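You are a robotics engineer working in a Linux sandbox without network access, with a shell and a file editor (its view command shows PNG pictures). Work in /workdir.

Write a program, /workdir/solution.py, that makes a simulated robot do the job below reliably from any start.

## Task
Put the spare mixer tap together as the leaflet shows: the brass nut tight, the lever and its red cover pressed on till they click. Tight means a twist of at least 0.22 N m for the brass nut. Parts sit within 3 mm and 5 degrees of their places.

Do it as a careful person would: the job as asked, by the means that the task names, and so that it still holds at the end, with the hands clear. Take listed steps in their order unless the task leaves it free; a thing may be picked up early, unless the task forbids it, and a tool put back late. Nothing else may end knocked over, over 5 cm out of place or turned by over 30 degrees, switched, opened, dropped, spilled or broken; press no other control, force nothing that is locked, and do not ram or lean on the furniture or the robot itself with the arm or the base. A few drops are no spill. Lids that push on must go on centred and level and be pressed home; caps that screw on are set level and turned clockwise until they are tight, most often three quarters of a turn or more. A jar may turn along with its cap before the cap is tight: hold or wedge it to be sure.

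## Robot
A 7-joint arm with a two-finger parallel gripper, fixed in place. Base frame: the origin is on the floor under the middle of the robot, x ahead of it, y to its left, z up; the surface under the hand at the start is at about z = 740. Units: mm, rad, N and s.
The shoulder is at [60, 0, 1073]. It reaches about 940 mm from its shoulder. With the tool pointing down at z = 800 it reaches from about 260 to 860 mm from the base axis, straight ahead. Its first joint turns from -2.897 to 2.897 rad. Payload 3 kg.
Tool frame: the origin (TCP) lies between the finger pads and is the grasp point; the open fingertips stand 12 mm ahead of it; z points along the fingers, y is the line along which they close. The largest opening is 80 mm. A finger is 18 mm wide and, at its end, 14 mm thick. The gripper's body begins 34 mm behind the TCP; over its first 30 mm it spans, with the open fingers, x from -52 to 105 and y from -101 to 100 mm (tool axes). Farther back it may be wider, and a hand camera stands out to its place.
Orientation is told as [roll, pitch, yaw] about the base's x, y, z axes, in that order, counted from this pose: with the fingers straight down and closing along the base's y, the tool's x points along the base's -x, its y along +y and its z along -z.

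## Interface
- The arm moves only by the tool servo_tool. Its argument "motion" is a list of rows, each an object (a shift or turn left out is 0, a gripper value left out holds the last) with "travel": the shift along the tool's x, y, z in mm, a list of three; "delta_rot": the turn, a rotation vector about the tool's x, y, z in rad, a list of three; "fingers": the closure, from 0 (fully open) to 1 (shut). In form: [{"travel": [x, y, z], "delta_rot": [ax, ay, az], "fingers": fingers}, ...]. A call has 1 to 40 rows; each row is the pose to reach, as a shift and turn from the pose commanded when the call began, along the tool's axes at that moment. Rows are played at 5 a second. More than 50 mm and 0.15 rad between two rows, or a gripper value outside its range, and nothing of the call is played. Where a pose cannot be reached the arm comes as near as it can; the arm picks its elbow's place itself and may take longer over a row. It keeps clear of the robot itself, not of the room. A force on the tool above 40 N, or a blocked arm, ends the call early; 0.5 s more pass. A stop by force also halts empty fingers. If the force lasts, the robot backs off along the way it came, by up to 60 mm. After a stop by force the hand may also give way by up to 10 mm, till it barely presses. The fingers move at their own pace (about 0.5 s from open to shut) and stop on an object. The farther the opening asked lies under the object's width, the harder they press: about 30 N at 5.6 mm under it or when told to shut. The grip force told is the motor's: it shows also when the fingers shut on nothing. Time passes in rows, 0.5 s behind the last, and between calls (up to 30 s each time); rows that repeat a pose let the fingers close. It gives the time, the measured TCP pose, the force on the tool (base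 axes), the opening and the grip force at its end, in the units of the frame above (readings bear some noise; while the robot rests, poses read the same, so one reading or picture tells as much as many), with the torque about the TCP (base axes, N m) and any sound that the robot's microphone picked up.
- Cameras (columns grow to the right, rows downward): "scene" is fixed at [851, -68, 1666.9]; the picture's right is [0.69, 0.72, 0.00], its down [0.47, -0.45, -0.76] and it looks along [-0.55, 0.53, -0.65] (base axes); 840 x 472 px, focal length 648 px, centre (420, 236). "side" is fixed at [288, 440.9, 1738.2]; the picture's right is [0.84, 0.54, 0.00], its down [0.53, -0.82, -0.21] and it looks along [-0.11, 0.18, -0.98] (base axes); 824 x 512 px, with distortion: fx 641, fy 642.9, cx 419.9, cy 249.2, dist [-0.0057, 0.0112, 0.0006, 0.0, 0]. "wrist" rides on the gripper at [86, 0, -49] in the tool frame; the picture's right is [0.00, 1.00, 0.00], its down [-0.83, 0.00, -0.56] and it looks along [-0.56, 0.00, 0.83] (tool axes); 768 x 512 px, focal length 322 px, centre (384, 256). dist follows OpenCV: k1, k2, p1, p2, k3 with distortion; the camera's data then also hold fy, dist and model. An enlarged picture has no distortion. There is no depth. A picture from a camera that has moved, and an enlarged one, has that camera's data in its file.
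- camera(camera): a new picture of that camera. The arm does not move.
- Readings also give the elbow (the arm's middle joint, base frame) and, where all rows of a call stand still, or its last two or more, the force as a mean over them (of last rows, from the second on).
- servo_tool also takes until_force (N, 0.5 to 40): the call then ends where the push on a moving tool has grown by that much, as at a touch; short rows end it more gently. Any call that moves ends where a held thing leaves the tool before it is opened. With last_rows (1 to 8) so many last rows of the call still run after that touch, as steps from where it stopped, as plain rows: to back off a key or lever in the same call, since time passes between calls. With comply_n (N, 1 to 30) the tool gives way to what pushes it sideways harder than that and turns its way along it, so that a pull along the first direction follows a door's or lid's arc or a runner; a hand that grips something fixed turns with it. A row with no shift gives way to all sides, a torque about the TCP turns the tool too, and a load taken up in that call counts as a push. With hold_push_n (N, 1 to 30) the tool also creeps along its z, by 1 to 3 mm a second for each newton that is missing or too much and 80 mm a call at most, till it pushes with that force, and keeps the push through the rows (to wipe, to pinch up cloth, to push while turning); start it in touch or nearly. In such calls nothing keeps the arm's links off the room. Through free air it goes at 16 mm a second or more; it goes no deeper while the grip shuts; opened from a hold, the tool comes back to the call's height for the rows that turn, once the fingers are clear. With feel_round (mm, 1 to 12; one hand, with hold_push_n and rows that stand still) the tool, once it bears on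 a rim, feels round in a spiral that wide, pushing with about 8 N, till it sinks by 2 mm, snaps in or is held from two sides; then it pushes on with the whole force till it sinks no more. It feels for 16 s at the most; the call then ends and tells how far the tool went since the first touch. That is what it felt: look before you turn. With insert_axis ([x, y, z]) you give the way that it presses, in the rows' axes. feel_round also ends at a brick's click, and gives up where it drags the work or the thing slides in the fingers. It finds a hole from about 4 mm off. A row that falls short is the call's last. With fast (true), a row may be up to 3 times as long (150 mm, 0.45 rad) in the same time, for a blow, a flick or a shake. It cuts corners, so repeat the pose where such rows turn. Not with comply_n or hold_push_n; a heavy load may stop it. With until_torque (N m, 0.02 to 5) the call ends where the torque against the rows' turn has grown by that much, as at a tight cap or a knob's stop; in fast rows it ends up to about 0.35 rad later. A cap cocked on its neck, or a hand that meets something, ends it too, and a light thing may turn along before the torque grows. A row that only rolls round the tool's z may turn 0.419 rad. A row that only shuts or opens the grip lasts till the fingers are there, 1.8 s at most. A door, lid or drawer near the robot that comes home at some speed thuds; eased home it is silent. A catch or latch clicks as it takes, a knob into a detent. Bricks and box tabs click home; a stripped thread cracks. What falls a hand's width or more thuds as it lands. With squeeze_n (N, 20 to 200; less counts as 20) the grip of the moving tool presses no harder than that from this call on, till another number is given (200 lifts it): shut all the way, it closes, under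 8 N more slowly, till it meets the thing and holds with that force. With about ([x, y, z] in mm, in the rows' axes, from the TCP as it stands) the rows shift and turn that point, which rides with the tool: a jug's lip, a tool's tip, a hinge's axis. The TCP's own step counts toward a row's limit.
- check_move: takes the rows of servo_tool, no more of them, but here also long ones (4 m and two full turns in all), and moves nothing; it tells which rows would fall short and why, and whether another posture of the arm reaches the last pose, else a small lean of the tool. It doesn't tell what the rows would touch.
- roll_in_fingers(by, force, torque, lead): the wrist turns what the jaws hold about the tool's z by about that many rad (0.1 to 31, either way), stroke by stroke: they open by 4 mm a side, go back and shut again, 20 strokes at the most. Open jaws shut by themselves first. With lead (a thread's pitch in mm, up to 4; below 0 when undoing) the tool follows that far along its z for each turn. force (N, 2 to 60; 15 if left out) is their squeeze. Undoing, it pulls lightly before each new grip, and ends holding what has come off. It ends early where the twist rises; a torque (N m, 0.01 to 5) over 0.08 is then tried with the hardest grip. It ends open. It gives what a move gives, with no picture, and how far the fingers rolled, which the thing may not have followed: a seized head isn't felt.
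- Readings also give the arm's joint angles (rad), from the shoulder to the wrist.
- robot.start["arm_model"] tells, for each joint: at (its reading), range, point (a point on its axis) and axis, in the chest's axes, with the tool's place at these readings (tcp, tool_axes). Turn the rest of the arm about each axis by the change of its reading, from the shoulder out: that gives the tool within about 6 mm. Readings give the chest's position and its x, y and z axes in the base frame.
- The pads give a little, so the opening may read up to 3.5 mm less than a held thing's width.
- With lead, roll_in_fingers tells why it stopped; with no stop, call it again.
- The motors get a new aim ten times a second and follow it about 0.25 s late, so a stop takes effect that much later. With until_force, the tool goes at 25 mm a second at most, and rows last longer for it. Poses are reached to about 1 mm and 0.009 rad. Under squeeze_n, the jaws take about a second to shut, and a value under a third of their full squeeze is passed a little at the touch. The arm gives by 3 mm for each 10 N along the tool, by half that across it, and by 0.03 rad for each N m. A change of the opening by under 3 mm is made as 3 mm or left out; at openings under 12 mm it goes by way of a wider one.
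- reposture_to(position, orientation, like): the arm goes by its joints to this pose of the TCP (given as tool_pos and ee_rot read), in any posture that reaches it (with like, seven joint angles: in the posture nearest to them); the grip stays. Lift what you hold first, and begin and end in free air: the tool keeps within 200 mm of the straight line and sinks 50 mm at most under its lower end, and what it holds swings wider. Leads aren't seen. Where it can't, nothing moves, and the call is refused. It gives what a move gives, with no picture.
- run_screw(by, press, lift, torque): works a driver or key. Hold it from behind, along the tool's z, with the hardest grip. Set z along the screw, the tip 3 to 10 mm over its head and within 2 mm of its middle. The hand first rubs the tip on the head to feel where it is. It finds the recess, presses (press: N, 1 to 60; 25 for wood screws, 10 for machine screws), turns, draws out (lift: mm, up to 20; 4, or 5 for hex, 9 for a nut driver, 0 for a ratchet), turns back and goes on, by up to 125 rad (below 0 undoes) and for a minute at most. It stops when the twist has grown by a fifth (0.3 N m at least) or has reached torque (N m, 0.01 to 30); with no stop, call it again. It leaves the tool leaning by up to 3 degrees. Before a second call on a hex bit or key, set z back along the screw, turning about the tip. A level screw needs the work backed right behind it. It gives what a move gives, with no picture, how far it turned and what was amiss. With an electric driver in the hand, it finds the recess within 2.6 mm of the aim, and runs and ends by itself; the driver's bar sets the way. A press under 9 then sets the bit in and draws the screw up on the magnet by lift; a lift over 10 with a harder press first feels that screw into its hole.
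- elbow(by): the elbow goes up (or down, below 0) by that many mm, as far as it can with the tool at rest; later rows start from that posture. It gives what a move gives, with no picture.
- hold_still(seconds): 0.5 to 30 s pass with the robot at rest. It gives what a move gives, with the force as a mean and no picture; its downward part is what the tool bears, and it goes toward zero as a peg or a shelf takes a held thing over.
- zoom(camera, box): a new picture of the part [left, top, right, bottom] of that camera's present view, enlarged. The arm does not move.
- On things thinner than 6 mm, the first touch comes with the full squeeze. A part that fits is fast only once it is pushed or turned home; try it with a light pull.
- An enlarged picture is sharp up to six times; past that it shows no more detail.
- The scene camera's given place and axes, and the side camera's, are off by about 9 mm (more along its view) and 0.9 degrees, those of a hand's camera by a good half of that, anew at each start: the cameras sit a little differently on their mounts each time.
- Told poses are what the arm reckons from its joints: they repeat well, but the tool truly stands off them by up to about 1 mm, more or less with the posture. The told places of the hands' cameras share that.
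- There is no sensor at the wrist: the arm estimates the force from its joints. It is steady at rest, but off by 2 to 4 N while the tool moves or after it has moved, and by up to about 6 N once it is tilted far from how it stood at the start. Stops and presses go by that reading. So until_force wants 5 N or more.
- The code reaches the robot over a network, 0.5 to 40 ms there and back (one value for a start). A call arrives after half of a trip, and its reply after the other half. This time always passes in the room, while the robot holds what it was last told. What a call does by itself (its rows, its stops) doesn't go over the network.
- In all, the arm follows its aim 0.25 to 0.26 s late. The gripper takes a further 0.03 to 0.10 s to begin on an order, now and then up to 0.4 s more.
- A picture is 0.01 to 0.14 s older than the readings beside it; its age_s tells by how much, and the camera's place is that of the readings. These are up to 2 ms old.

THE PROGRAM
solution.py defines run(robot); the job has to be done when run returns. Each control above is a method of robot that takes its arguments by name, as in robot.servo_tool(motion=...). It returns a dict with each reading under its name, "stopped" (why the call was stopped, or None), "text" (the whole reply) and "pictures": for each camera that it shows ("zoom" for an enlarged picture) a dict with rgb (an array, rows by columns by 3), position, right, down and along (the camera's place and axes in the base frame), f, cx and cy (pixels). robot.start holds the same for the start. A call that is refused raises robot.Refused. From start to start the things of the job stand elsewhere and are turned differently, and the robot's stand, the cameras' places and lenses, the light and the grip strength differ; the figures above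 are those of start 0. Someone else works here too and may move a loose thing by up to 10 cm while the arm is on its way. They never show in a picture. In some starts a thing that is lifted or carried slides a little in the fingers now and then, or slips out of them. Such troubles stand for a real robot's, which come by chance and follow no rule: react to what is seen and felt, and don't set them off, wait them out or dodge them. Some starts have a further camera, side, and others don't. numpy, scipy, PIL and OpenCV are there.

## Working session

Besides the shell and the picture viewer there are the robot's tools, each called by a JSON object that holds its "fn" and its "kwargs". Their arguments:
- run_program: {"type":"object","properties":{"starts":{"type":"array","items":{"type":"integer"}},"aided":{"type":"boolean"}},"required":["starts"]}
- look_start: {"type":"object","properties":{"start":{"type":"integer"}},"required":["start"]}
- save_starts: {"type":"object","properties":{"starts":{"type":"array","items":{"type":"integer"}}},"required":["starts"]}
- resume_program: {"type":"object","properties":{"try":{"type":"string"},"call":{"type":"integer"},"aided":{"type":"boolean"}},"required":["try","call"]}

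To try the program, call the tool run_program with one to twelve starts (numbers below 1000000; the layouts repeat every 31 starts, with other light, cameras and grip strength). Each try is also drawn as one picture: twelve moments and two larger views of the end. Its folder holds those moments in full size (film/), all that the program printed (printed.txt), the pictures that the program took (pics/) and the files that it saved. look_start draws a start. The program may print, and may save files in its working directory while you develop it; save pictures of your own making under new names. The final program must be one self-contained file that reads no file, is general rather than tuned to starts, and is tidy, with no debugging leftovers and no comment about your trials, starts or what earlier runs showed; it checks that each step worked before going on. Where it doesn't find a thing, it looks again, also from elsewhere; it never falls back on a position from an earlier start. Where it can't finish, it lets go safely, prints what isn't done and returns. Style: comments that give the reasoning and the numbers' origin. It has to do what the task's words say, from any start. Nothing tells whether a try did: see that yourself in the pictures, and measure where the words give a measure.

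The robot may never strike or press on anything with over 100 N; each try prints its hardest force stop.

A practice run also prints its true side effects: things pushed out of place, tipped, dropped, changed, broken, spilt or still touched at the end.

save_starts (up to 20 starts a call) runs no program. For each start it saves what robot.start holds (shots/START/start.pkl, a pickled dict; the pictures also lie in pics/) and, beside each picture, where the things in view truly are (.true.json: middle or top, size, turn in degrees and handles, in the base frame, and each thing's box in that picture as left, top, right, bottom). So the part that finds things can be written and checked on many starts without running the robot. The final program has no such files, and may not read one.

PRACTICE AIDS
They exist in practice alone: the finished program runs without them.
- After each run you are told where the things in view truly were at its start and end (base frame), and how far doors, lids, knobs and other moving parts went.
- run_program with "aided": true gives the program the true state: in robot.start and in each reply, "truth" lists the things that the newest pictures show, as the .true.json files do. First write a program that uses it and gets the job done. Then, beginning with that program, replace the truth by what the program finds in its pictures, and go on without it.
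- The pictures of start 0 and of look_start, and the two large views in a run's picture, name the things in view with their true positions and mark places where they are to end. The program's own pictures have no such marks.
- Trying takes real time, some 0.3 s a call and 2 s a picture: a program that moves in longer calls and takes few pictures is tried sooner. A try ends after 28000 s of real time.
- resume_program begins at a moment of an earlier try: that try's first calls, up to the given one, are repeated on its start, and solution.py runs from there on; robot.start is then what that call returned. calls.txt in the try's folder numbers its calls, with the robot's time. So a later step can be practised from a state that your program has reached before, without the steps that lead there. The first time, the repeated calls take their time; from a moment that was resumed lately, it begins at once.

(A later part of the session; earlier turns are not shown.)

View /workdir/runs/018_start7/pole.png

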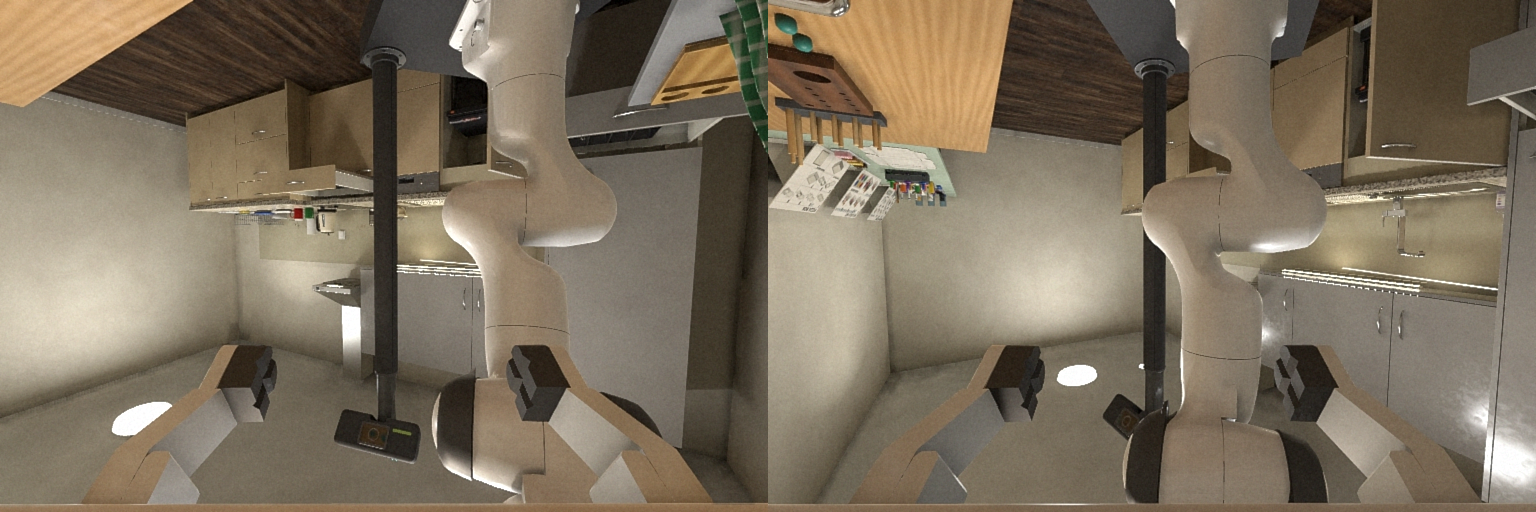

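```bash
cd /workdir; ls; wc -l src/*.py; cat mk.sh; cat src/a_base.py src/b_shapes.py
```

```text
bak
cal.pkl
data.pkl
dev.py
ed.py
exp
h.py
he0.npy
he9.npy
lg.sh
m8.pkl
mk.sh
mkdata.py
mont.py
pics
refine.py
runs
shots
solution.py
src
start0
t1.py
t10.py
t11.py
t12.py
t13.py
t14.py
t15.py
t16.py
t17.py
t18.py
t19.py
t2.py
t20.py
t21.py
t22.py
t23.py
t24.py
t25.py
t26.py
t27.py
t28.py
t29.py
t3.py
t30.py
t31.py
t32.py
t33.py
t34.py
t35.py
t36.py
t37.py
t38.py
t4.py
t5.py
t6.py
t7.py
t8.py
t9.py
tab.py
  119 src/a_base.py
  249 src/b_shapes.py
  300 src/c_vision.py
   24 src/d_find0.py
  169 src/e_arm.py
  299 src/f_find.py
  241 src/g_plan.py
  464 src/h_job.py
 1865 total
cat src/[a-h]_*.py exp/spy.py exp/dev.py > solution.py; python -c "import ast;ast.parse(open('solution.py').read())"
"""Puts the spare mixer tap together as its leaflet shows.

All measuring is done with the hand camera. Colours tell roughly where a part is; the edges of a model of
the part then tell its pose to a fraction of a millimetre. Lengths are in mm, angles in rad, forces in N.
"""
import copy
import functools
import heapq
import itertools
from collections import namedtuple

import cv2
import numpy as np
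from scipy.ndimage import gaussian_filter1d, maximum_filter
from scipy.spatial import cKDTree
from scipy.spatial.transform import Rotation
from scipy.stats import norm, qmc

TABLE = 740.0                       # height of the bench, as the task gives it
X, Y, Z = np.eye(3)


class Trouble(Exception):
    """A step did not work out; the text says what."""


class Stuck(Exception):
    """A step did not work out, and trying it again would do no good."""


# ---------------------------------------------------------------------------------------------- geometry

def unit(v):
    v = np.asarray(v, float)
    return v / (np.linalg.norm(v, axis=-1, keepdims=True) + 1e-12)


def turn(vector):
    return Rotation.from_rotvec(vector).as_matrix()


def turn_of(matrix):
    return Rotation.from_matrix(matrix).as_rotvec()


def heading(v):
    return float(np.arctan2(v[1], v[0]))


def level(angle):
    return np.array([np.cos(angle), np.sin(angle), 0.0])


def wrap(angle):
    return (angle + np.pi) % (2 * np.pi) - np.pi


def angle_between(a, b):
    return float(np.arccos(np.clip(unit(a) @ unit(b), -1, 1)))


def turn_onto(a, b):
    """The smallest turn that takes direction a to direction b."""
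    axis = np.cross(a, b)
    if np.linalg.norm(axis) < 1e-9:
        axis = np.cross(a, X if abs(unit(a)[0]) < 0.9 else Y)
    return turn(unit(axis) * angle_between(a, b))


def ramp(value, low, high):
    return np.clip((value - low) / (high - low), 0, 1)


class Pose:
    """A rigid placement. Called with points, it places them."""

    def __init__(self, R=np.eye(3), t=(0, 0, 0)):
        self.R, self.t = np.array(R, float), np.array(t, float)

    def __call__(self, points):
        return np.asarray(points, float) @ self.R.T + self.t

    def __matmul__(self, other):
        return Pose(self.R @ other.R, self(other.t))

    def inv(self):
        return Pose(self.R.T, -self.t @ self.R)

    def shifted(self, by):
        return Pose(self.R, self.t + by)

    def twisted(self, twist):
        """Shifted by twist[:3] and turned about its own origin by twist[3:]."""
        return Pose(turn(twist[3:6]) @ self.R, self.t + twist[:3])

    def toward(self, other, share):
        return self.twisted(share * np.r_[other.t - self.t, turn_of(other.R @ self.R.T)])

    @property
    def axis(self):
        return self.R[:, 2]

    @property
    def tilt(self):
        return angle_between(self.axis, Z)

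    @property
    def yaw(self):
        return heading(self.R[:, 0])


def standing(place, yaw=0.0):
    return Pose(turn(Z * yaw), place)


def fingers_down(yaw):
    """Tool axes with the fingers straight down; the hand camera then looks along the heading `yaw`."""
    return turn(Z * yaw) @ np.diag([-1.0, 1.0, -1.0])


# ------------------------------------------------------------------------------------------------ shapes

class Turned:
    """A solid of revolution.

    `outline` runs (radius, height) from the bottom outward, up and back in. `rims` are the indices of the
    corners that show as a crisp circle.
    """
    CELL = 0.25

    def __init__(self, outline, stuff, rims=(), at=(0, 0, 0), axis=Z):
        self.outline, self.stuff, self.rims = np.array(outline, float), stuff, rims
        self.frame = Pose(turn_onto(Z, axis), at)
        self.low = self.outline[:, 1].min()
        cells = (self.outline - [0, self.low]) / self.CELL
        self.section = np.zeros(np.ceil(cells.max(0)[::-1]).astype(int) + 2, np.uint8)
        cv2.fillPoly(self.section, [np.round(cells).astype(np.int32)], 1)
        self.section = cv2.erode(self.section, None)        # so that a grazing line of sight passes

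    def faces(self):
        """Each piece of the outline with its outward normal, as (radial, axial)."""
        for a, b in zip(self.outline, np.roll(self.outline, -1, 0)):
            if a[0] + b[0] > 0:
                yield a, b, unit([b[1] - a[1], a[0] - b[0]])

    def holds(self, points):
        q = self.frame.inv()(points)
        col = np.round(np.hypot(q[..., 0], q[..., 1]) / self.CELL).astype(int)
        row = np.round((q[..., 2] - self.low) / self.CELL).astype(int)
        rows, cols = self.section.shape
        return (row >= 0) & (self.section[np.clip(row, 0, rows - 1), np.minimum(col, cols - 1)] > 0)

    def skin(self, step):
        points, normals = [], []
        for a, b, n in self.faces():
            count = max(1, round(np.linalg.norm(b - a) / step))
            for r, h in a + np.outer((np.arange(count) + 0.5) / count, b - a):
                out = ring(max(6, round(2 * np.pi * r / step)))
                points.append(r * out + h * Z)
                normals.append(n[0] * out + n[1] * Z)
        return self.frame(np.vstack(points)), np.vstack(normals) @ self.frame.R.T

    def edges(self, eye, up, step):
        """Points on the edges that a camera at `eye` may see, and the edges' directions there."""
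        eye, up = self.frame.inv()(eye), up @ self.frame.R
        points, along = [np.zeros((0, 3))], [np.zeros((0, 3))]
        for r, h in self.outline[list(self.rims)]:
            out = ring(max(16, round(2 * np.pi * r / step)))
            points.append(r * out + h * Z)
            along.append(np.cross(Z, out))
        for a, b, n in self.faces():
            length = np.linalg.norm(b - a)
            if n[0] < 0.9 or length < 4:
                continue
            out = ring(360)
            normals = n[0] * out + n[1] * Z
            to_eye = unit(eye - (a[0] + b[0]) / 2 * out - (a[1] + b[1]) / 2 * Z)
            facing = (normals * to_eye).sum(1)
            lines = np.sign(facing) != np.sign(np.roll(facing, 1))
            if self.stuff == 'chrome':
                # Chrome mirrors the bench below the horizon and the room above it. That border is sharper
                # than the outline. The bench's edge lies about 0.1 rad under the true horizon.
                rise = (2 * facing[:, None] * normals - to_eye) @ up + 0.1
                lines |= (np.sign(rise) != np.sign(np.roll(rise, 1))) & (facing > 0.25) & (abs(up[2]) < 0.6)
            count = max(2, round(length / step))
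            profile = a + np.outer((np.arange(count) + 0.5) / count, b - a)
            for o in out[lines]:
                points.append(np.outer(profile[:, 0], o) + np.outer(profile[:, 1], Z))
                along.append(np.tile(unit((b - a)[0] * o + (b - a)[1] * Z), (count, 1)))
        return self.frame(np.vstack(points)), np.vstack(along) @ self.frame.R.T


class Block:
    """A box between two corners. Of its edges only those round its top are taken as crisp."""

    def __init__(self, low, high, stuff, frame=Pose(), rounding=0.0):
        self.half = (np.array(high, float) - low) / 2
        self.frame = frame @ Pose(t=np.array(low) + self.half)
        self.stuff, self.rounding = stuff, rounding

    def holds(self, points):
        return (abs(self.frame.inv()(points)) < self.half - 0.3 * self.rounding).all(-1)

    def distance(self, points):
        beyond = abs(self.frame.inv()(points)) - self.half
        return np.linalg.norm(np.maximum(beyond, 0), axis=-1) + np.minimum(beyond.max(-1), 0)

    def skin(self, step):
        points, normals = [], []
        for k, side in itertools.product(range(3), (-1, 1)):
            ticks = [np.linspace(-h, h, max(2, round(2 * h / step) + 1)) for h in self.half]
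            ticks[k] = [side * self.half[k]]
            points.append(np.stack(np.meshgrid(*ticks), -1).reshape(-1, 3))
            normals.append(np.tile(side * np.eye(3)[k], (len(points[-1]), 1)))
        return self.frame(np.vstack(points)), np.vstack(normals) @ self.frame.R.T

    def edges(self, eye, up, step):
        corners = (self.half - 0.3 * self.rounding) * [[-1, -1, 1], [1, -1, 1], [1, 1, 1], [-1, 1, 1]]
        return Lines(self.frame(np.stack([corners, np.roll(corners, -1, 0)], 1))).edges(eye, up, step)


class Lines:
    """Straight edges without a body."""

    def __init__(self, ends):
        self.ends = np.array(ends, float)

    def holds(self, points):
        return np.zeros(points.shape[:-1], bool)

    def edges(self, eye, up, step):
        points, along = [], []
        for a, b in self.ends:
            count = max(2, round(np.linalg.norm(b - a) / step))
            points.append(a + np.outer((np.arange(count) + 0.5) / count, b - a))
            along.append(np.tile(unit(b - a), (count, 1)))
        return np.vstack(points), np.vstack(along)


def ring(count):
    angles = np.arange(count) * 2 * np.pi / count
    return np.c_[np.cos(angles), np.sin(angles), np.zeros(count)]


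def rod(start, end, radius, stuff):
    span = np.array(end, float) - start
    length = np.linalg.norm(span)
    return Turned([(0, 0), (radius, 0), (radius, length), (0, length)], stuff, at=start, axis=span)


def washer(inner, outer, height, stuff):
    return Turned([(inner, 0), (outer, 0), (outer, height), (inner, height)], stuff, rims=(0, 1, 2, 3))


class Shape:
    """A rigid thing made of solids, with points spread over its surface."""
    SIGHT = np.r_[0.9:12:0.9, 12:60:2.4, 60:160:5]       # where a line of sight is tested for cover

    def __init__(self, *solids, step=3.0):
        self.solids = solids
        bodies = [s for s in solids if not isinstance(s, Lines)]
        skins = [s.skin(step) for s in bodies]
        points, normals = (np.vstack(v) for v in zip(*skins))
        stuff = np.concatenate([[s.stuff] * len(p) for s, (p, _) in zip(bodies, skins)])
        bare = ~self.holds(points + 0.8 * normals)
        self.points, self.normals, self.stuff = points[bare], normals[bare], stuff[bare]
        self.middle, self.size = (self.points.min(0) + self.points.max(0)) / 2, np.ptp(self.points, axis=0)

    def holds(self, points):
        return np.any([s.holds(points) for s in self.solids], 0)

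    def hides(self, points, eye):
        return self.holds(points[:, None] + unit(eye - points)[:, None] * self.SIGHT[:, None]).any(1)

    def edges(self, eye, up, step):
        points, along = (np.vstack(v) for v in zip(*[s.edges(eye, up, step) for s in self.solids]))
        seen = ~self.hides(points, eye)
        return points[seen], along[seen]


# The kit's sizes were measured with the hand camera. Each part's origin is the middle of its bottom face,
# z is up as it sits in the tap, and the spout's pipe and the lever's handle point along -x.
PLATE_TOP, POST_TOP = 10.0, 115.0
BODY = Shape(
    Turned([(0, PLATE_TOP), (20.55, PLATE_TOP), (20.55, 100), (20.55, 113.8), (17.85, 114), (17.85, 85), (0, 85)],
           'brass', rims=(2, 3, 4)),
    Block((-50, -50, 0), (50, 50, 10.6), 'dark', rounding=0.5),
    Block((-72, -12.2, 0), (-49.5, 12.2, 1.7), 'chrome'), Block((49.5, -12.2, 0), (72, 12.2, 1.7), 'chrome'), step=4.0)

SHAPES = {
    'base seal': Shape(washer(21.3, 28.45, 5, 'black')),
    'plinth ring': Shape(Turned([(21.3, 0), (29.8, 0), (28.1, 13.7), (21.3, 13.7)], 'chrome', rims=(1, 2, 3))),
    'slip ring': Shape(washer(21.1, 28.1, 5, 'white')),
    'spout': Shape(
        Turned([(21.1, 0), (27.5, 0), (27.5, 55), (21.1, 55)], 'chrome', rims=(0, 1, 2, 3)),
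        rod((-26, 0, 26), (-143, 0, 76.5), 9.8, 'chrome'), rod((-143, 0, 76.5), (-158, 0, 76), 9.8, 'chrome'),
        rod((-158, 0, 76), (-164, 0, 63), 9.8, 'chrome'), rod((-164, 0, 63), (-164, 0, 50), 9.8, 'chrome'),
        Turned([(0, 40), (11.5, 40), (11.5, 51), (0, 51)], 'chrome', rims=(1, 2), at=(-164, 0, 0))),
    'cartridge': Shape(
        Turned([(0, 0), (16.5, 0), (17.4, 0.9), (17.4, 33.7), (0, 33.7)], 'blue', rims=(2, 3)),
        Turned([(0, 33.7), (11.55, 33.7), (11.55, 48.8), (10.5, 49.8), (0, 49.8)], 'white', rims=(1, 2)),
        Turned([(0, 49.8), (4.5, 49.8), (4.5, 66.8), (3.5, 67.8), (0, 67.8)], 'white', rims=(1, 3)), step=2.0),
    'brass nut': Shape(Turned([(21, 0), (24.85, 0), (24.85, 16), (24.2, 16.8), (12.25, 16.8), (12.25, 11.6),
                               (21, 11.6)], 'brass', rims=(0, 1, 3, 4, 5))),
    'dome cover': Shape(Turned([(26.5, 0), (28.7, 0), (28.7, 24), (27.3, 29), (24, 33), (18.5, 35.3), (12.7, 36.1),
                                (12.7, 33.8), (22, 31), (26.5, 24)], 'chrome', rims=(0, 1, 6))),
    'lever': Shape(
        Turned([(0, 0), (22, 0), (21, 22), (18, 25), (0, 25)], 'chrome', rims=(1, 2, 3)),
        Turned([(0, 25), (3.8, 25), (3.8, 30), (2.8, 31), (0, 31)], 'brass', rims=(3,)),
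        Block((-80, -8.9, -6.5), (0, 8.9, 0), 'chrome', Pose(turn(Y * 0.18), (-18, 0, 20.8)), rounding=2.0), step=2.5),
    'red cover': Shape(Turned([(0, 0), (8.9, 0), (8.9, 9.8), (6, 13), (0, 13)], 'red', rims=(1, 2, 3)), step=2.0),
}

LEAFLET = ('base seal', 'plinth ring', 'slip ring', 'spout', 'slip ring', 'cartridge', 'brass nut', 'dome cover',
           'lever', 'red cover')

# A place to grip: a cylinder by its middle, axis, half length and width. `offset` shifts it along the fingers'
# line: the rubber seal goes oval in a grip across it, so it is taken by its wall.
Hold = namedtuple('Hold', 'middle axis half width offset', defaults=(0.0,))

# How a part goes on: it is taken by its first hold with the TCP at one of `heights` over its bottom. Its bottom
# is then `over` the bench when it clears the tap, meets what guides it at `entry`, and is let go at `release`.
Recipe = namedtuple('Recipe', 'holds heights over entry release')
RECIPES = {
    'base seal': Recipe([Hold(Z * 2.5, Z, 2.5, 9, 23.9)], (14,), POST_TOP, POST_TOP, 110),
    # The hand's face lies 34 behind the TCP, so a ring can be carried only some 40 down the post.
    'plinth ring': Recipe([Hold(Z * 7, Z, 7, 58.5)], (14.5,), POST_TOP, POST_TOP, 72),
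    'slip ring': Recipe([Hold(Z * 2.5, Z, 2.5, 56.2)], (9.5, 12.8), POST_TOP, POST_TOP, 77),
    'spout': Recipe([Hold(Z * 27.5, Z, 27.5, 55), Hold(np.array([-62, 0, 41.5]), unit([-117, 0, 50.5]), 24, 19.6)],
                    (48,), POST_TOP, POST_TOP, 36),
    'cartridge': Recipe([Hold(Z * 42, Z, 8, 23.1), Hold(Z * 17, Z, 16, 34.8)], (48,), POST_TOP, POST_TOP, 83),
    'brass nut': Recipe([Hold(Z * 8, Z, 8, 49.7)], (16,), 153, 124, 107),
    'dome cover': Recipe([Hold(Z * 12, Z, 12, 57.4)], (26,), 153, 124, 94),
    'lever': Recipe([Hold(Z * 11, Z, 11, 43), Hold(Z * 28, Z, 3, 7.6)], (18,), 153, 153, 130),
    'red cover': Recipe([Hold(Z * 5, Z, 5, 17.8)], (14,), 167, 167, 157),
}
# Where each part's bottom ends up over the bench, in the leaflet's order: the sum of the heights below it.
SEATS = (12, 17, 31.8, 37, 93, 85, 106.7, 97.2, 136.4, 161.4)

# What else stands on the bench. The rings start on the board's rail, the spout at times on its two pegs.
BOARD_TOP, RAIL_TOP = 12.0, 20.0
BOARD = Shape(Block((-85, -135, 0), (85, 135, BOARD_TOP), 'dark'), Block((37, -120, BOARD_TOP), (53, 120, RAIL_TOP), 'dark'),
              Turned([(0, 12), (19, 12), (19, 52), (0, 52)], 'dark', rims=(2,), at=(-45, -90, 0)),
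              Turned([(0, 12), (9, 12), (9, 52), (0, 52)], 'dark', rims=(2,), at=(-45, 74, 0)), step=5.0)
POT = Shape(Turned([(0, 0), (27.5, 0), (27.5, 95), (25, 95), (25, 4), (0, 4)], 'teal', rims=(1, 2, 3)), step=5.0)
KNOB = Shape(Turned([(0, 0), (7, 2), (12, 9), (12, 16), (7, 23), (0, 25)], 'teal'), step=4.0)


def finger_edges(opening):
    """The crisp edges of both fingers as the hand camera sees them, in the tool frame."""
    ends = np.array([[(7.6, 1.5, 10.1), (7.6, 13, 10.1)],         # outline of the tip
                     [(8.4, 9.3, -5), (7.7, 9.6, 8.5)],           # black pad against white finger
                     [(-8.7, 0.8, -5.7), (-8.7, 7.3, -5.7)],      # far edge of the pad's back
                     [(-8.7, -0.1, -5), (-8.7, -0.1, 0)],               # far edge of the pad's face
                     [(-7.5, 8.05, -5.9), (7, 8.05, -5.9)]])        # pad's back against the finger
    ends = ends + [0, opening / 2, 0]
    return Lines(np.vstack([ends, ends * [1, -1, 1]]))


def finger_blocks(opening):
    """Pads and shanks of both fingers in the tool frame: 18 wide, 14 thick, ending 12 past the TCP."""
    blocks = []
    for side in (1, -1):
        for inner, outer, half, back, front in ((0, 14.5, 9, -7, 12), (8, 26, 10.5, -36, -7)):
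            y = sorted(side * (opening / 2 + np.array([inner, outer])))
            blocks.append(Block((-half, y[0], back), (half, y[1], front), 'black'))
    return blocks
```

```bash
cd /workdir; cat src/e_arm.py
```

```text
# --------------------------------------------------------------------------------------------------- arm

SHOULDER = np.array([60.0, 0.0, 1073.0])


def bearing(place):
    return heading(place - SHOULDER)


def swing_of(pose):
    """The hand's turn against the arm's plane. Joint 7 allows -2.08 to 3.65 rad of it."""
    upright = turn_onto(pose.axis, -Z) @ pose.R
    return wrap(heading(-upright[:, 0]) - bearing(pose.t) - 0.785) + 0.785


def hand_pose(place, swing=0.0, lean=(0, 0, 0)):
    return Pose(turn(lean) @ fingers_down(bearing(place) + swing), place)


def wrist_of(pose):
    """The wrist joint's place, the way that the arm points and the tool's lean that way.

    By the arm model the wrist lies 207 behind the TCP and 88 off the tool's axis.
    """
    flange = pose.t - 207 * pose.axis
    out = level(bearing(flange))
    lean = np.arctan2(pose.axis @ out, -pose.axis[2])
    return flange - 88 * (np.cos(lean) * out + np.sin(lean) * Z), out, lean


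def reachable(pose):
    """Whether the arm takes this pose with its elbow up.

    Its two links are 326.6 and 392.8 long, so it is straight at 719. Joint 6 lets the tool point 0.58 rad above
    the forearm.
    """
    wrist, out, lean = wrist_of(pose)
    wrist = wrist - SHOULDER
    span = np.linalg.norm(wrist)
    if not 270 < span < 708 or abs(pose.axis @ np.cross(Z, out)) > span / 1100:
        return False
    forearm_dip = np.arccos((span ** 2 + 392.8 ** 2 - 326.6 ** 2) / (2 * span * 392.8)) - np.arcsin(wrist[2] / span)
    return forearm_dip + 0.21 + lean - np.pi / 2 < 0.45 and -1.8 < swing_of(pose) < 3.35


def poses_between(start, goal, stride, spin):
    """Rows from one pose to another that speed up and slow down gently and keep joint 7 within its range.

    Long ways bend round the robot.
    """
    leans = [turn_of(turn_onto(-Z, p.axis)) for p in (start, goal)]
    yaw, arc = bearing(start.t) + swing_of(start), wrap(bearing(goal.t) - bearing(start.t))
    yaw_change = arc + swing_of(goal) - swing_of(start)
    arc *= np.linalg.norm(goal.t - start.t) > 150
    first, last = start.t - SHOULDER, turn(Z * -arc) @ (goal.t - SHOULDER)
    length = np.hypot(np.linalg.norm(last - first), arc * max(np.linalg.norm(p[:2]) for p in (first, last)))
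    rows = max(length / stride, (abs(yaw_change) + np.linalg.norm(leans[1] - leans[0])) / spin)
    speeds = np.ones(int(np.ceil(rows + 1e-6)))
    if rows > 2:
        speeds = np.r_[0.4, speeds[1:], 0.6, 0.25]
    return [Pose(turn(leans[0] + s * (leans[1] - leans[0])) @ fingers_down(yaw + s * yaw_change),
                 SHOULDER + turn(Z * s * arc) @ (first + s * (last - first))) for s in np.cumsum(speeds) / speeds.sum()]


class Arm:
    """The robot's calls, in terms of poses in the base frame."""

    def __init__(self, robot):
        self.robot = robot
        self.biases = [np.zeros(3)]         # the told TCP stands a little off the one that the camera's place gives
        self.mount = MOUNT
        self.bench = None
        self.clicks = 0
        self.note(robot.start)

    def note(self, reply):
        self.reply = reply
        self.tool = Pose(Rotation.from_euler('xyz', reply['ee_rot']).as_matrix() @ fingers_down(0),
                         reply['tool_pos'] + np.mean(self.biases[-6:], 0))
        self.opening = reply['gripper_width']
        self.force = np.array(reply['wrist_force'])
        self.stopped = reply['stopped']
        self.clicks += any(word in str(reply.get('heard')) for word in ('click', 'snap'))

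    def play(self, poses, opening=None, **options):
        """Moves through the poses. True if nothing stopped the move."""
        grip = {} if opening is None else {'fingers': float(np.clip(1 - opening / 80, 0, 1))}
        while poses:
            steps = [self.tool.inv() @ p for p in poses[:40]]
            count = next((k for k, s in enumerate(steps) if np.linalg.norm(turn_of(s.R)) > 2.9), len(steps))
            rows = [dict(travel=s.t.tolist(), delta_rot=turn_of(s.R).tolist(), **grip) for s in steps[:count]]
            self.note(self.robot.servo_tool(motion=rows, **options))
            if self.stopped or np.linalg.norm(poses[count - 1].t - self.tool.t) > 12:
                return False
            poses = poses[count:]
        return True

    def go(self, *goals, stride=42.0, spin=0.125, **options):
        poses = [self.tool]
        for goal in goals:
            poses += poses_between(poses[-1], goal, stride, spin)
        done = self.play(poses[1:] + poses[-1:], **options)
        print('      miss', self.tool.t - goal.t, turn_of(self.tool.R @ goal.R.T) * 1000)  #DBG
        return done

    def shift(self, by, **options):
        return self.go(self.tool.shifted(np.array(by, float)), **options)

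    def settle(self, goal, within=0.4, **options):
        """A move ends up to a millimetre off; a few small moves take that out."""
        for _ in range(4):
            if np.linalg.norm(goal.t - self.tool.t) < within and angle_between(goal.axis, self.tool.axis) < 0.008:
                return
            if not self.go(goal, stride=10, **options):
                return

    def raise_elbow(self, always=False):
        """The elbow drifts sideways from move to move, till the arm would meet itself. This sets it upright."""
        flange = self.tool.t - 207 * self.tool.axis
        if always or abs((self.reply['elbow'] - SHOULDER) @ level(bearing(flange) + np.pi / 2)) > 50:
            self.note(self.robot.elbow(by=400))

    def reposture(self, goal):
        """Goes to a pose high over the bench by the joints, into a posture with the elbow upright."""
        angles = Rotation.from_matrix(goal.R @ fingers_down(0).T).as_euler('xyz')
        like = [bearing(goal.t), 0.0, 0.0, 2.2, 0.0, 1.0, -swing_of(goal)]
        self.note(self.robot.reposture_to(position=goal.t.tolist(), orientation=angles.tolist(), like=like))

    def unwind(self):
        """Turns joint 7 back to the middle of its range."""
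        by = self.reply['joint angles'][6] + 0.785
        angles = np.linspace(0, by, int(abs(by) / 0.13) + 2)[1:]
        self.play([Pose(turn(Z * angle) @ self.tool.R, self.tool.t) for angle in np.r_[angles, by]])

    def wind(self, steps):
        """Turns the hand clockwise in steps of 0.055 rad. Gives the torque against it after each, in N m."""
        start, torques = self.tool, []
        for step in range(1, steps + 1):
            self.play([Pose(turn(Z * -0.055 * step) @ start.R, start.t)])
            torques.append(self.reply['wrist_torque'][2])
        return torques

    def grip(self, opening, rows=3, **options):
        self.play([self.tool] * rows, opening, **options)

    def picture(self, box):
        """The box (left, top, right, bottom) of the hand camera's view, enlarged."""
        picture = self.robot.zoom(camera='wrist', box=[int(round(b)) for b in box])['pictures']['zoom']
        seen_from = camera_of(picture) @ MOUNT.inv()
        self.biases.append(seen_from.t - self.reply['tool_pos'])
        self.tool = seen_from
        return picture

    def look(self, box):
        return View(self.picture(box), self.bench, self.mount, self.opening)

    def look_at(self, points, margin):
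        """An enlarged view that holds the points with a margin in mm round them."""
        lens = self.robot.start['pictures']['wrist']
        size = np.array(lens['rgb'].shape[1::-1])
        q = (self.tool @ self.mount).inv()(points).reshape(-1, 3)
        depth = np.maximum(q[:, 2:], 30)
        low = np.clip(size / 2 + lens['f'] * ((q[:, :2] - margin) / depth).min(0), 0, size)
        high = np.clip(size / 2 + lens['f'] * ((q[:, :2] + margin) / depth).max(0), 0, size)
        half = size / 2 * np.clip(((high - low) / size).max(), 1 / 6, 1)       # sharp up to six times
        middle = np.clip((low + high) / 2, half, size - half)
        return self.look(np.r_[middle - half, middle + half])
```

```bash
cd /workdir; cat src/g_plan.py
```

```text
# ---------------------------------------------------------------------------------------------- planning

HOVER = 60.0        # the hand takes its last look from this far back along its axis
TURNS = np.array(sorted(range(-8, 8), key=abs)) * np.pi / 8       # all round, the smallest first
# The gripper's body within the span that the task gives: a slim housing, the cameras across it, and the wrist.
HOUSING = (Block((-33, -101, -130), (33, 101, -34), 'white'), Block((-52, -21, -105), (105, 21, -34), 'black'))
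HAND = np.vstack([b.skin(10)[0] for b in HOUSING] + [rod((0, 0, -260), (0, 0, -105), 90, 'white').skin(16)[0]])
# The forearm's end round the wrist joint, with x along the arm. It is 116 thick and bulges out to the left.
FOREARM = np.vstack([rod((x, -65, z), (x, 135, z), 58, 'white').skin(16)[0] for x, z in ((0, 0), (-70, 20))])

# `tool` is the tool's pose in the part's frame; `opening` is how far the fingers stand open before they shut.
Grasp = namedtuple('Grasp', 'tool width opening')


@functools.lru_cache(None)
def finger_points(opening):
    return np.vstack([block.skin(4)[0] for block in finger_blocks(opening)])


def hand_points(tool):
    wrist, out, _ = wrist_of(tool)
    return np.vstack([tool(HAND), standing(wrist, heading(out))(FOREARM)])


def hand_clears(relief, tool, grasp, margin):
    """Whether the hand can come to the tool pose along its axis and shut there, with a margin to the sides."""
    if relief.gap(tool(finger_points(grasp.width)), 2) < 0.2:
        return False
    for back in (0, 12, 30, HOVER):
        pose = tool.shifted(-back * tool.axis)
        if relief.gap(pose(finger_points(grasp.opening)), 1 + margin // 3) < 0.2:
            return False
        if relief.gap(hand_points(pose), margin) < 3:
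            return False
    return True


def in_reach(tool):
    return reachable(tool) and reachable(tool.shifted(-HOVER * tool.axis))


def fits_hand(shape, grasp):
    """Whether the part itself leaves room for fingers and body."""
    fingers = finger_points(grasp.width + 6)
    if any(shape.holds(grasp.tool(fingers + shift)).any() for shift in (Z * 0.5, Z * -8, X * 1.5, X * -1.5)):
        return False
    return min(block.distance(grasp.tool.inv()(shape.points)).min() for block in HOUSING) > 3


def usable(part, ranked, relief, least):
    """Of (cost, grasp) pairs, those that the arm can do, the cheapest first.

    Little room adds to the cost, and so does a likeness to a grasp that has failed.
    """
    queue = [(cost, k, False) for k, (cost, _) in enumerate(ranked)]
    heapq.heapify(queue)
    while queue:
        cost, k, checked = heapq.heappop(queue)
        grasp = ranked[k][1]
        tool = part.pose @ grasp.tool
        if checked:
            yield grasp
        elif hand_clears(relief, tool, grasp, least) and in_reach(tool) and fits_hand(part.shape, grasp):
            cost += sum(more for margin, more in ((8, 1.0), (18, 0.3)) if not hand_clears(relief, tool, grasp, margin))
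            cost += 1.5 * sum(np.linalg.norm(f.t - tool.t) < 25 and np.linalg.norm(turn_of(f.R @ tool.R.T)) < 0.5
                              for f in part.failed)
            heapq.heappush(queue, (cost, k, True))


def openings(hold):
    """(cost, opening): 8 mm of play for each finger, or 4 where room is short."""
    return (0, hold.width + 16), (0.35, hold.width + 8)


def at_tap(part, grasp, tap, height):
    """The tool pose that has the part upright over the tap, with its bottom at a height."""
    if part.round:
        R = fingers_down(bearing(tap.t)) @ grasp.tool.R.T
        return Pose(turn_onto(R[:, 2], Z) @ R, tap.t + Z * height) @ grasp.tool
    return tap.shifted(Z * height) @ grasp.tool


def mounting_grasps(part, relief, tap):
    """Grasps from straight above the part, with which it can go on the tap."""
    if part.pose.tilt > 0.55:
        return
    hold, ranked = part.recipe.holds[0], []
    for yaw, (rank, height), (extra, opening) in itertools.product(
            np.arange(-24, 24) * np.pi / 24, enumerate(part.recipe.heights), openings(hold)):
        R = fingers_down(yaw)
        grasp = Grasp(Pose(R, Z * height + hold.offset * R[:, 1]), hold.width, opening)
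        cost = extra + 0.4 * rank + 0.06 * abs(swing_of(part.pose @ grasp.tool))
        if not part.round:
            # The fingers close across the pipe or handle, and that had best point away from the camera.
            cost += 0.6 * abs(np.sin(yaw)) + 0.25 * (np.cos(yaw) > 0)
            if abs(np.sin(yaw)) > 0.8 or not reachable(at_tap(part, grasp, tap, part.recipe.over)):
                continue
        ranked.append((cost, grasp))
    yield from usable(part, ranked, relief, 8)


def any_grasps(part):
    """(cost, grasp) for all grasps across one of the part's holds, with the tool leaning by up to 0.92 rad."""
    ranked = []
    for rank, hold in enumerate(part.recipe.holds):
        frame = turn_onto(Z, hold.axis)
        for yaw, pitch in itertools.product(np.arange(-24, 24) * np.pi / 24, repeat=2):
            R = frame @ fingers_down(yaw) @ turn(Y * pitch)
            lean = np.arccos(np.clip(-part.pose.R[2] @ R[:, 2], -1, 1))
            if lean > 0.92 or not any(reachable(part.pose @ Pose(R, hold.middle + end * hold.axis))
                                      for end in (-hold.half, hold.half + 8)):
                continue
            # A pad spans 9 to each side and from -7 to 12 along the finger. A slanting axis runs out at its corner.
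            way = hold.axis @ R
            through = np.array([np.clip(12 * way[0] * np.sign(way[2]), -5, 5) * (abs(way[2]) > 0.3),
                                -hold.offset, 9 - 4 * way[0] ** 2])
            line = np.arange(-20, 20.1, 0.5)
            on_pad = line[(abs(through + np.outer(line, way) - (0, through[1], 2.5)) < (8.5, 1, 9)).all(1)]
            for along in np.arange(-hold.half - 4, hold.half + 4, 1 + hold.half // 15):
                touch = 0.5 * (abs(along + on_pad) < hold.half).sum()
                if touch >= min(7, 0.9 * hold.half):
                    place = hold.middle + along * hold.axis - R @ through
                    cost = lean + 0.2 * rank + 0.05 * max(0, 14 - touch) + 0.004 * abs(along - 4)
                    ranked += [(cost + extra, Grasp(Pose(R, place), hold.width, opening))
                               for extra, opening in openings(hold)]
    return ranked


def free_spots(relief, near, tap):
    """Bare places on the bench within easy reach, the roomiest and nearest first."""
    spots = np.array([SHOULDER * [1, 1, 0] + level(bearing(tap.t) + angle) * radius + Z * TABLE
                      for angle in np.arange(-0.8, 0.6, 0.05) for radius in range(340, 660, 20)])
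    spots = spots[(relief.room(spots) > 55) & (tap.inv()(spots)[:, 1] > Chart.CORNER[1])]
    cost = 0.15 * np.linalg.norm(spots - near, axis=1) - np.minimum(relief.room(spots), 130)
    chosen = []
    for spot in spots[np.argsort(cost)]:
        if all(np.linalg.norm(spot - c) > 55 for c in chosen):
            chosen.append(spot)
    return chosen[:14]


def set_upon(part, grasp, R, spot):
    """The pose with these axes that has the part's middle over a spot and the part or the fingers on the bench."""
    lowest = min((part.shape.points @ R[2]).min(), (grasp.tool(finger_points(grasp.opening)) @ R[2]).min() - 0.5)
    return Pose(R, spot - R @ part.shape.middle * [1, 1, 0] - Z * lowest)


def places(part, grasp, R, spots, turns, relief):
    """Poses in which the held part can be set down: R is turned by a spot's bearing and by one of `turns`."""
    for spot, yaw in itertools.product(spots, turns):
        pose = set_upon(part, grasp, turn(Z * (bearing(spot) + yaw)) @ R, spot)
        tool = pose @ grasp.tool
        if relief.room(pose(part.shape.points)).min() > 28 and hand_clears(relief, tool, grasp, 18) and in_reach(tool):
            yield pose


def plan_move(part, relief, later, tap, detour=True):
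    """How to get a part to where it can be taken for mounting, as (grasp, pose to set it down in), or None.

    `later` is the relief as it will be when the part is needed. A part that can't be stood up where it lies
    takes a detour: it is first laid down in the open, with its top away from the robot.
    """
    ranked, spots = any_grasps(part), free_spots(later, part.pose.t, tap)
    top = part.pose.R @ part.upright.T @ Z
    tipped = angle_between(top, Z)
    trial = copy.copy(part)

    def sets_gently(grasp, R):
        """Whether the part, with these axes, gets down to the bench before the hand does."""
        pose = set_upon(part, grasp, R, np.zeros(3))
        return pose(part.shape.points)[:, 2].min() < 3.5 and (pose @ grasp.tool)(HAND)[:, 2].min() > 3

    def grasps(R, most):
        steep = [(cost, grasp) for cost, grasp in ranked if R[2] @ grasp.tool.axis < -0.6]
        return list(itertools.islice((g for g in usable(part, steep, relief, 3) if sets_gently(g, R)), most))

    # Set down up to 0.3 rad short of upright, a part falls the rest of the way by itself.
    for short in (s for s in (0, 0.15, 0.3) if s <= tipped):
        R = turn(unit(np.cross(top, Z)) * (tipped - short)) @ part.pose.R
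        for grasp in grasps(R, 16):
            for pose in places(part, grasp, R, spots, TURNS - bearing(part.pose.t), later):
                trial.pose = part.settled(pose)
                if next(mounting_grasps(trial, later, tap), None):
                    return grasp, pose
    if not detour or tipped < 0.5:
        return None
    lying = grasps(part.pose.R, 30)
    for spot in [s for s in spots if np.linalg.norm(s[:2]) < 590][:6]:
        options = ((g, pose) for g in lying
                   for pose in places(part, g, part.pose.R, [spot], np.array([0, 0.2, -0.2]) - heading(top), later))
        for grasp, trial.pose in itertools.islice(options, 1):
            if plan_move(trial, later, later, tap, detour=False):
                return grasp, trial.pose
    return None


def plan_step(bench, step):
    """What to do next toward a step of the leaflet, as (part, grasp, pose to set it down in or None to mount it)."""
    tap = bench.tap
    stack = [(SHAPES[name], tap.shifted(Z * seat)) for name, seat in zip(LEAFLET, SEATS)]
    pipe = cKDTree(tap(SHAPES['spout'].points)[:, :2])
    loose = [p for p in bench.parts if not p.fitted and p.pose is not None]
    loose.sort(key=lambda p: pipe.query(p.pose.t[:2])[0])       # of the two slip rings, the one under the pipe first
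    part = next(p for p in loose if p.name == LEAFLET[step])

    def later(thing, without=()):
        """The obstacles once the tap is built up to this thing."""
        return bench.relief([thing, *without], stack[:LEAFLET.index(thing.name, step)])

    def move(thing, without=()):
        return plan_move(thing, bench.relief([thing, *without]), later(thing), tap)

    def shift(thing, waiting):
        """Moves the thing or else, first, what keeps the hand from it."""
        plan = move(thing)
        if plan:
            return (thing, *plan)
        near = [(cKDTree(p.pose(p.shape.points)).query(thing.pose.t)[0], k) for k, p in enumerate(loose)]
        near = [loose[k] for distance, k in sorted(near) if distance < 160 and loose[k] not in waiting + [thing]]
        if not near or not move(thing, near):
            raise Stuck(f'the hand finds no way to take the {thing.name}')
        return shift(next((p for p in near if move(thing, [p])), near[0]), waiting + [thing])

    others = [p for p in loose if p is not part]
    for other in others:
        # On their way down the rings sweep 30 round the post, and above a height of 60 the fingers sweep 65.
        points = tap.inv()(other.pose(other.shape.points))
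        if (np.linalg.norm(points[:, :2], axis=1) < np.where(points[:, 2] > 60, 70, 36)).any():
            return shift(other, [])
    grasp = next(mounting_grasps(part, bench.relief([part]), tap), None)
    if grasp is None:
        return shift(part, [])
    # What the growing tap would keep the hand from goes aside while the spout isn't on yet.
    for other in others if part.name == 'spout' else []:
        gone = [p for p in loose if LEAFLET.index(p.name, step) < LEAFLET.index(other.name, step)]
        plan = not next(mounting_grasps(other, later(other, gone), tap), None) and move(other)
        if plan:
            return (other, *plan)
    return part, grasp, None
```

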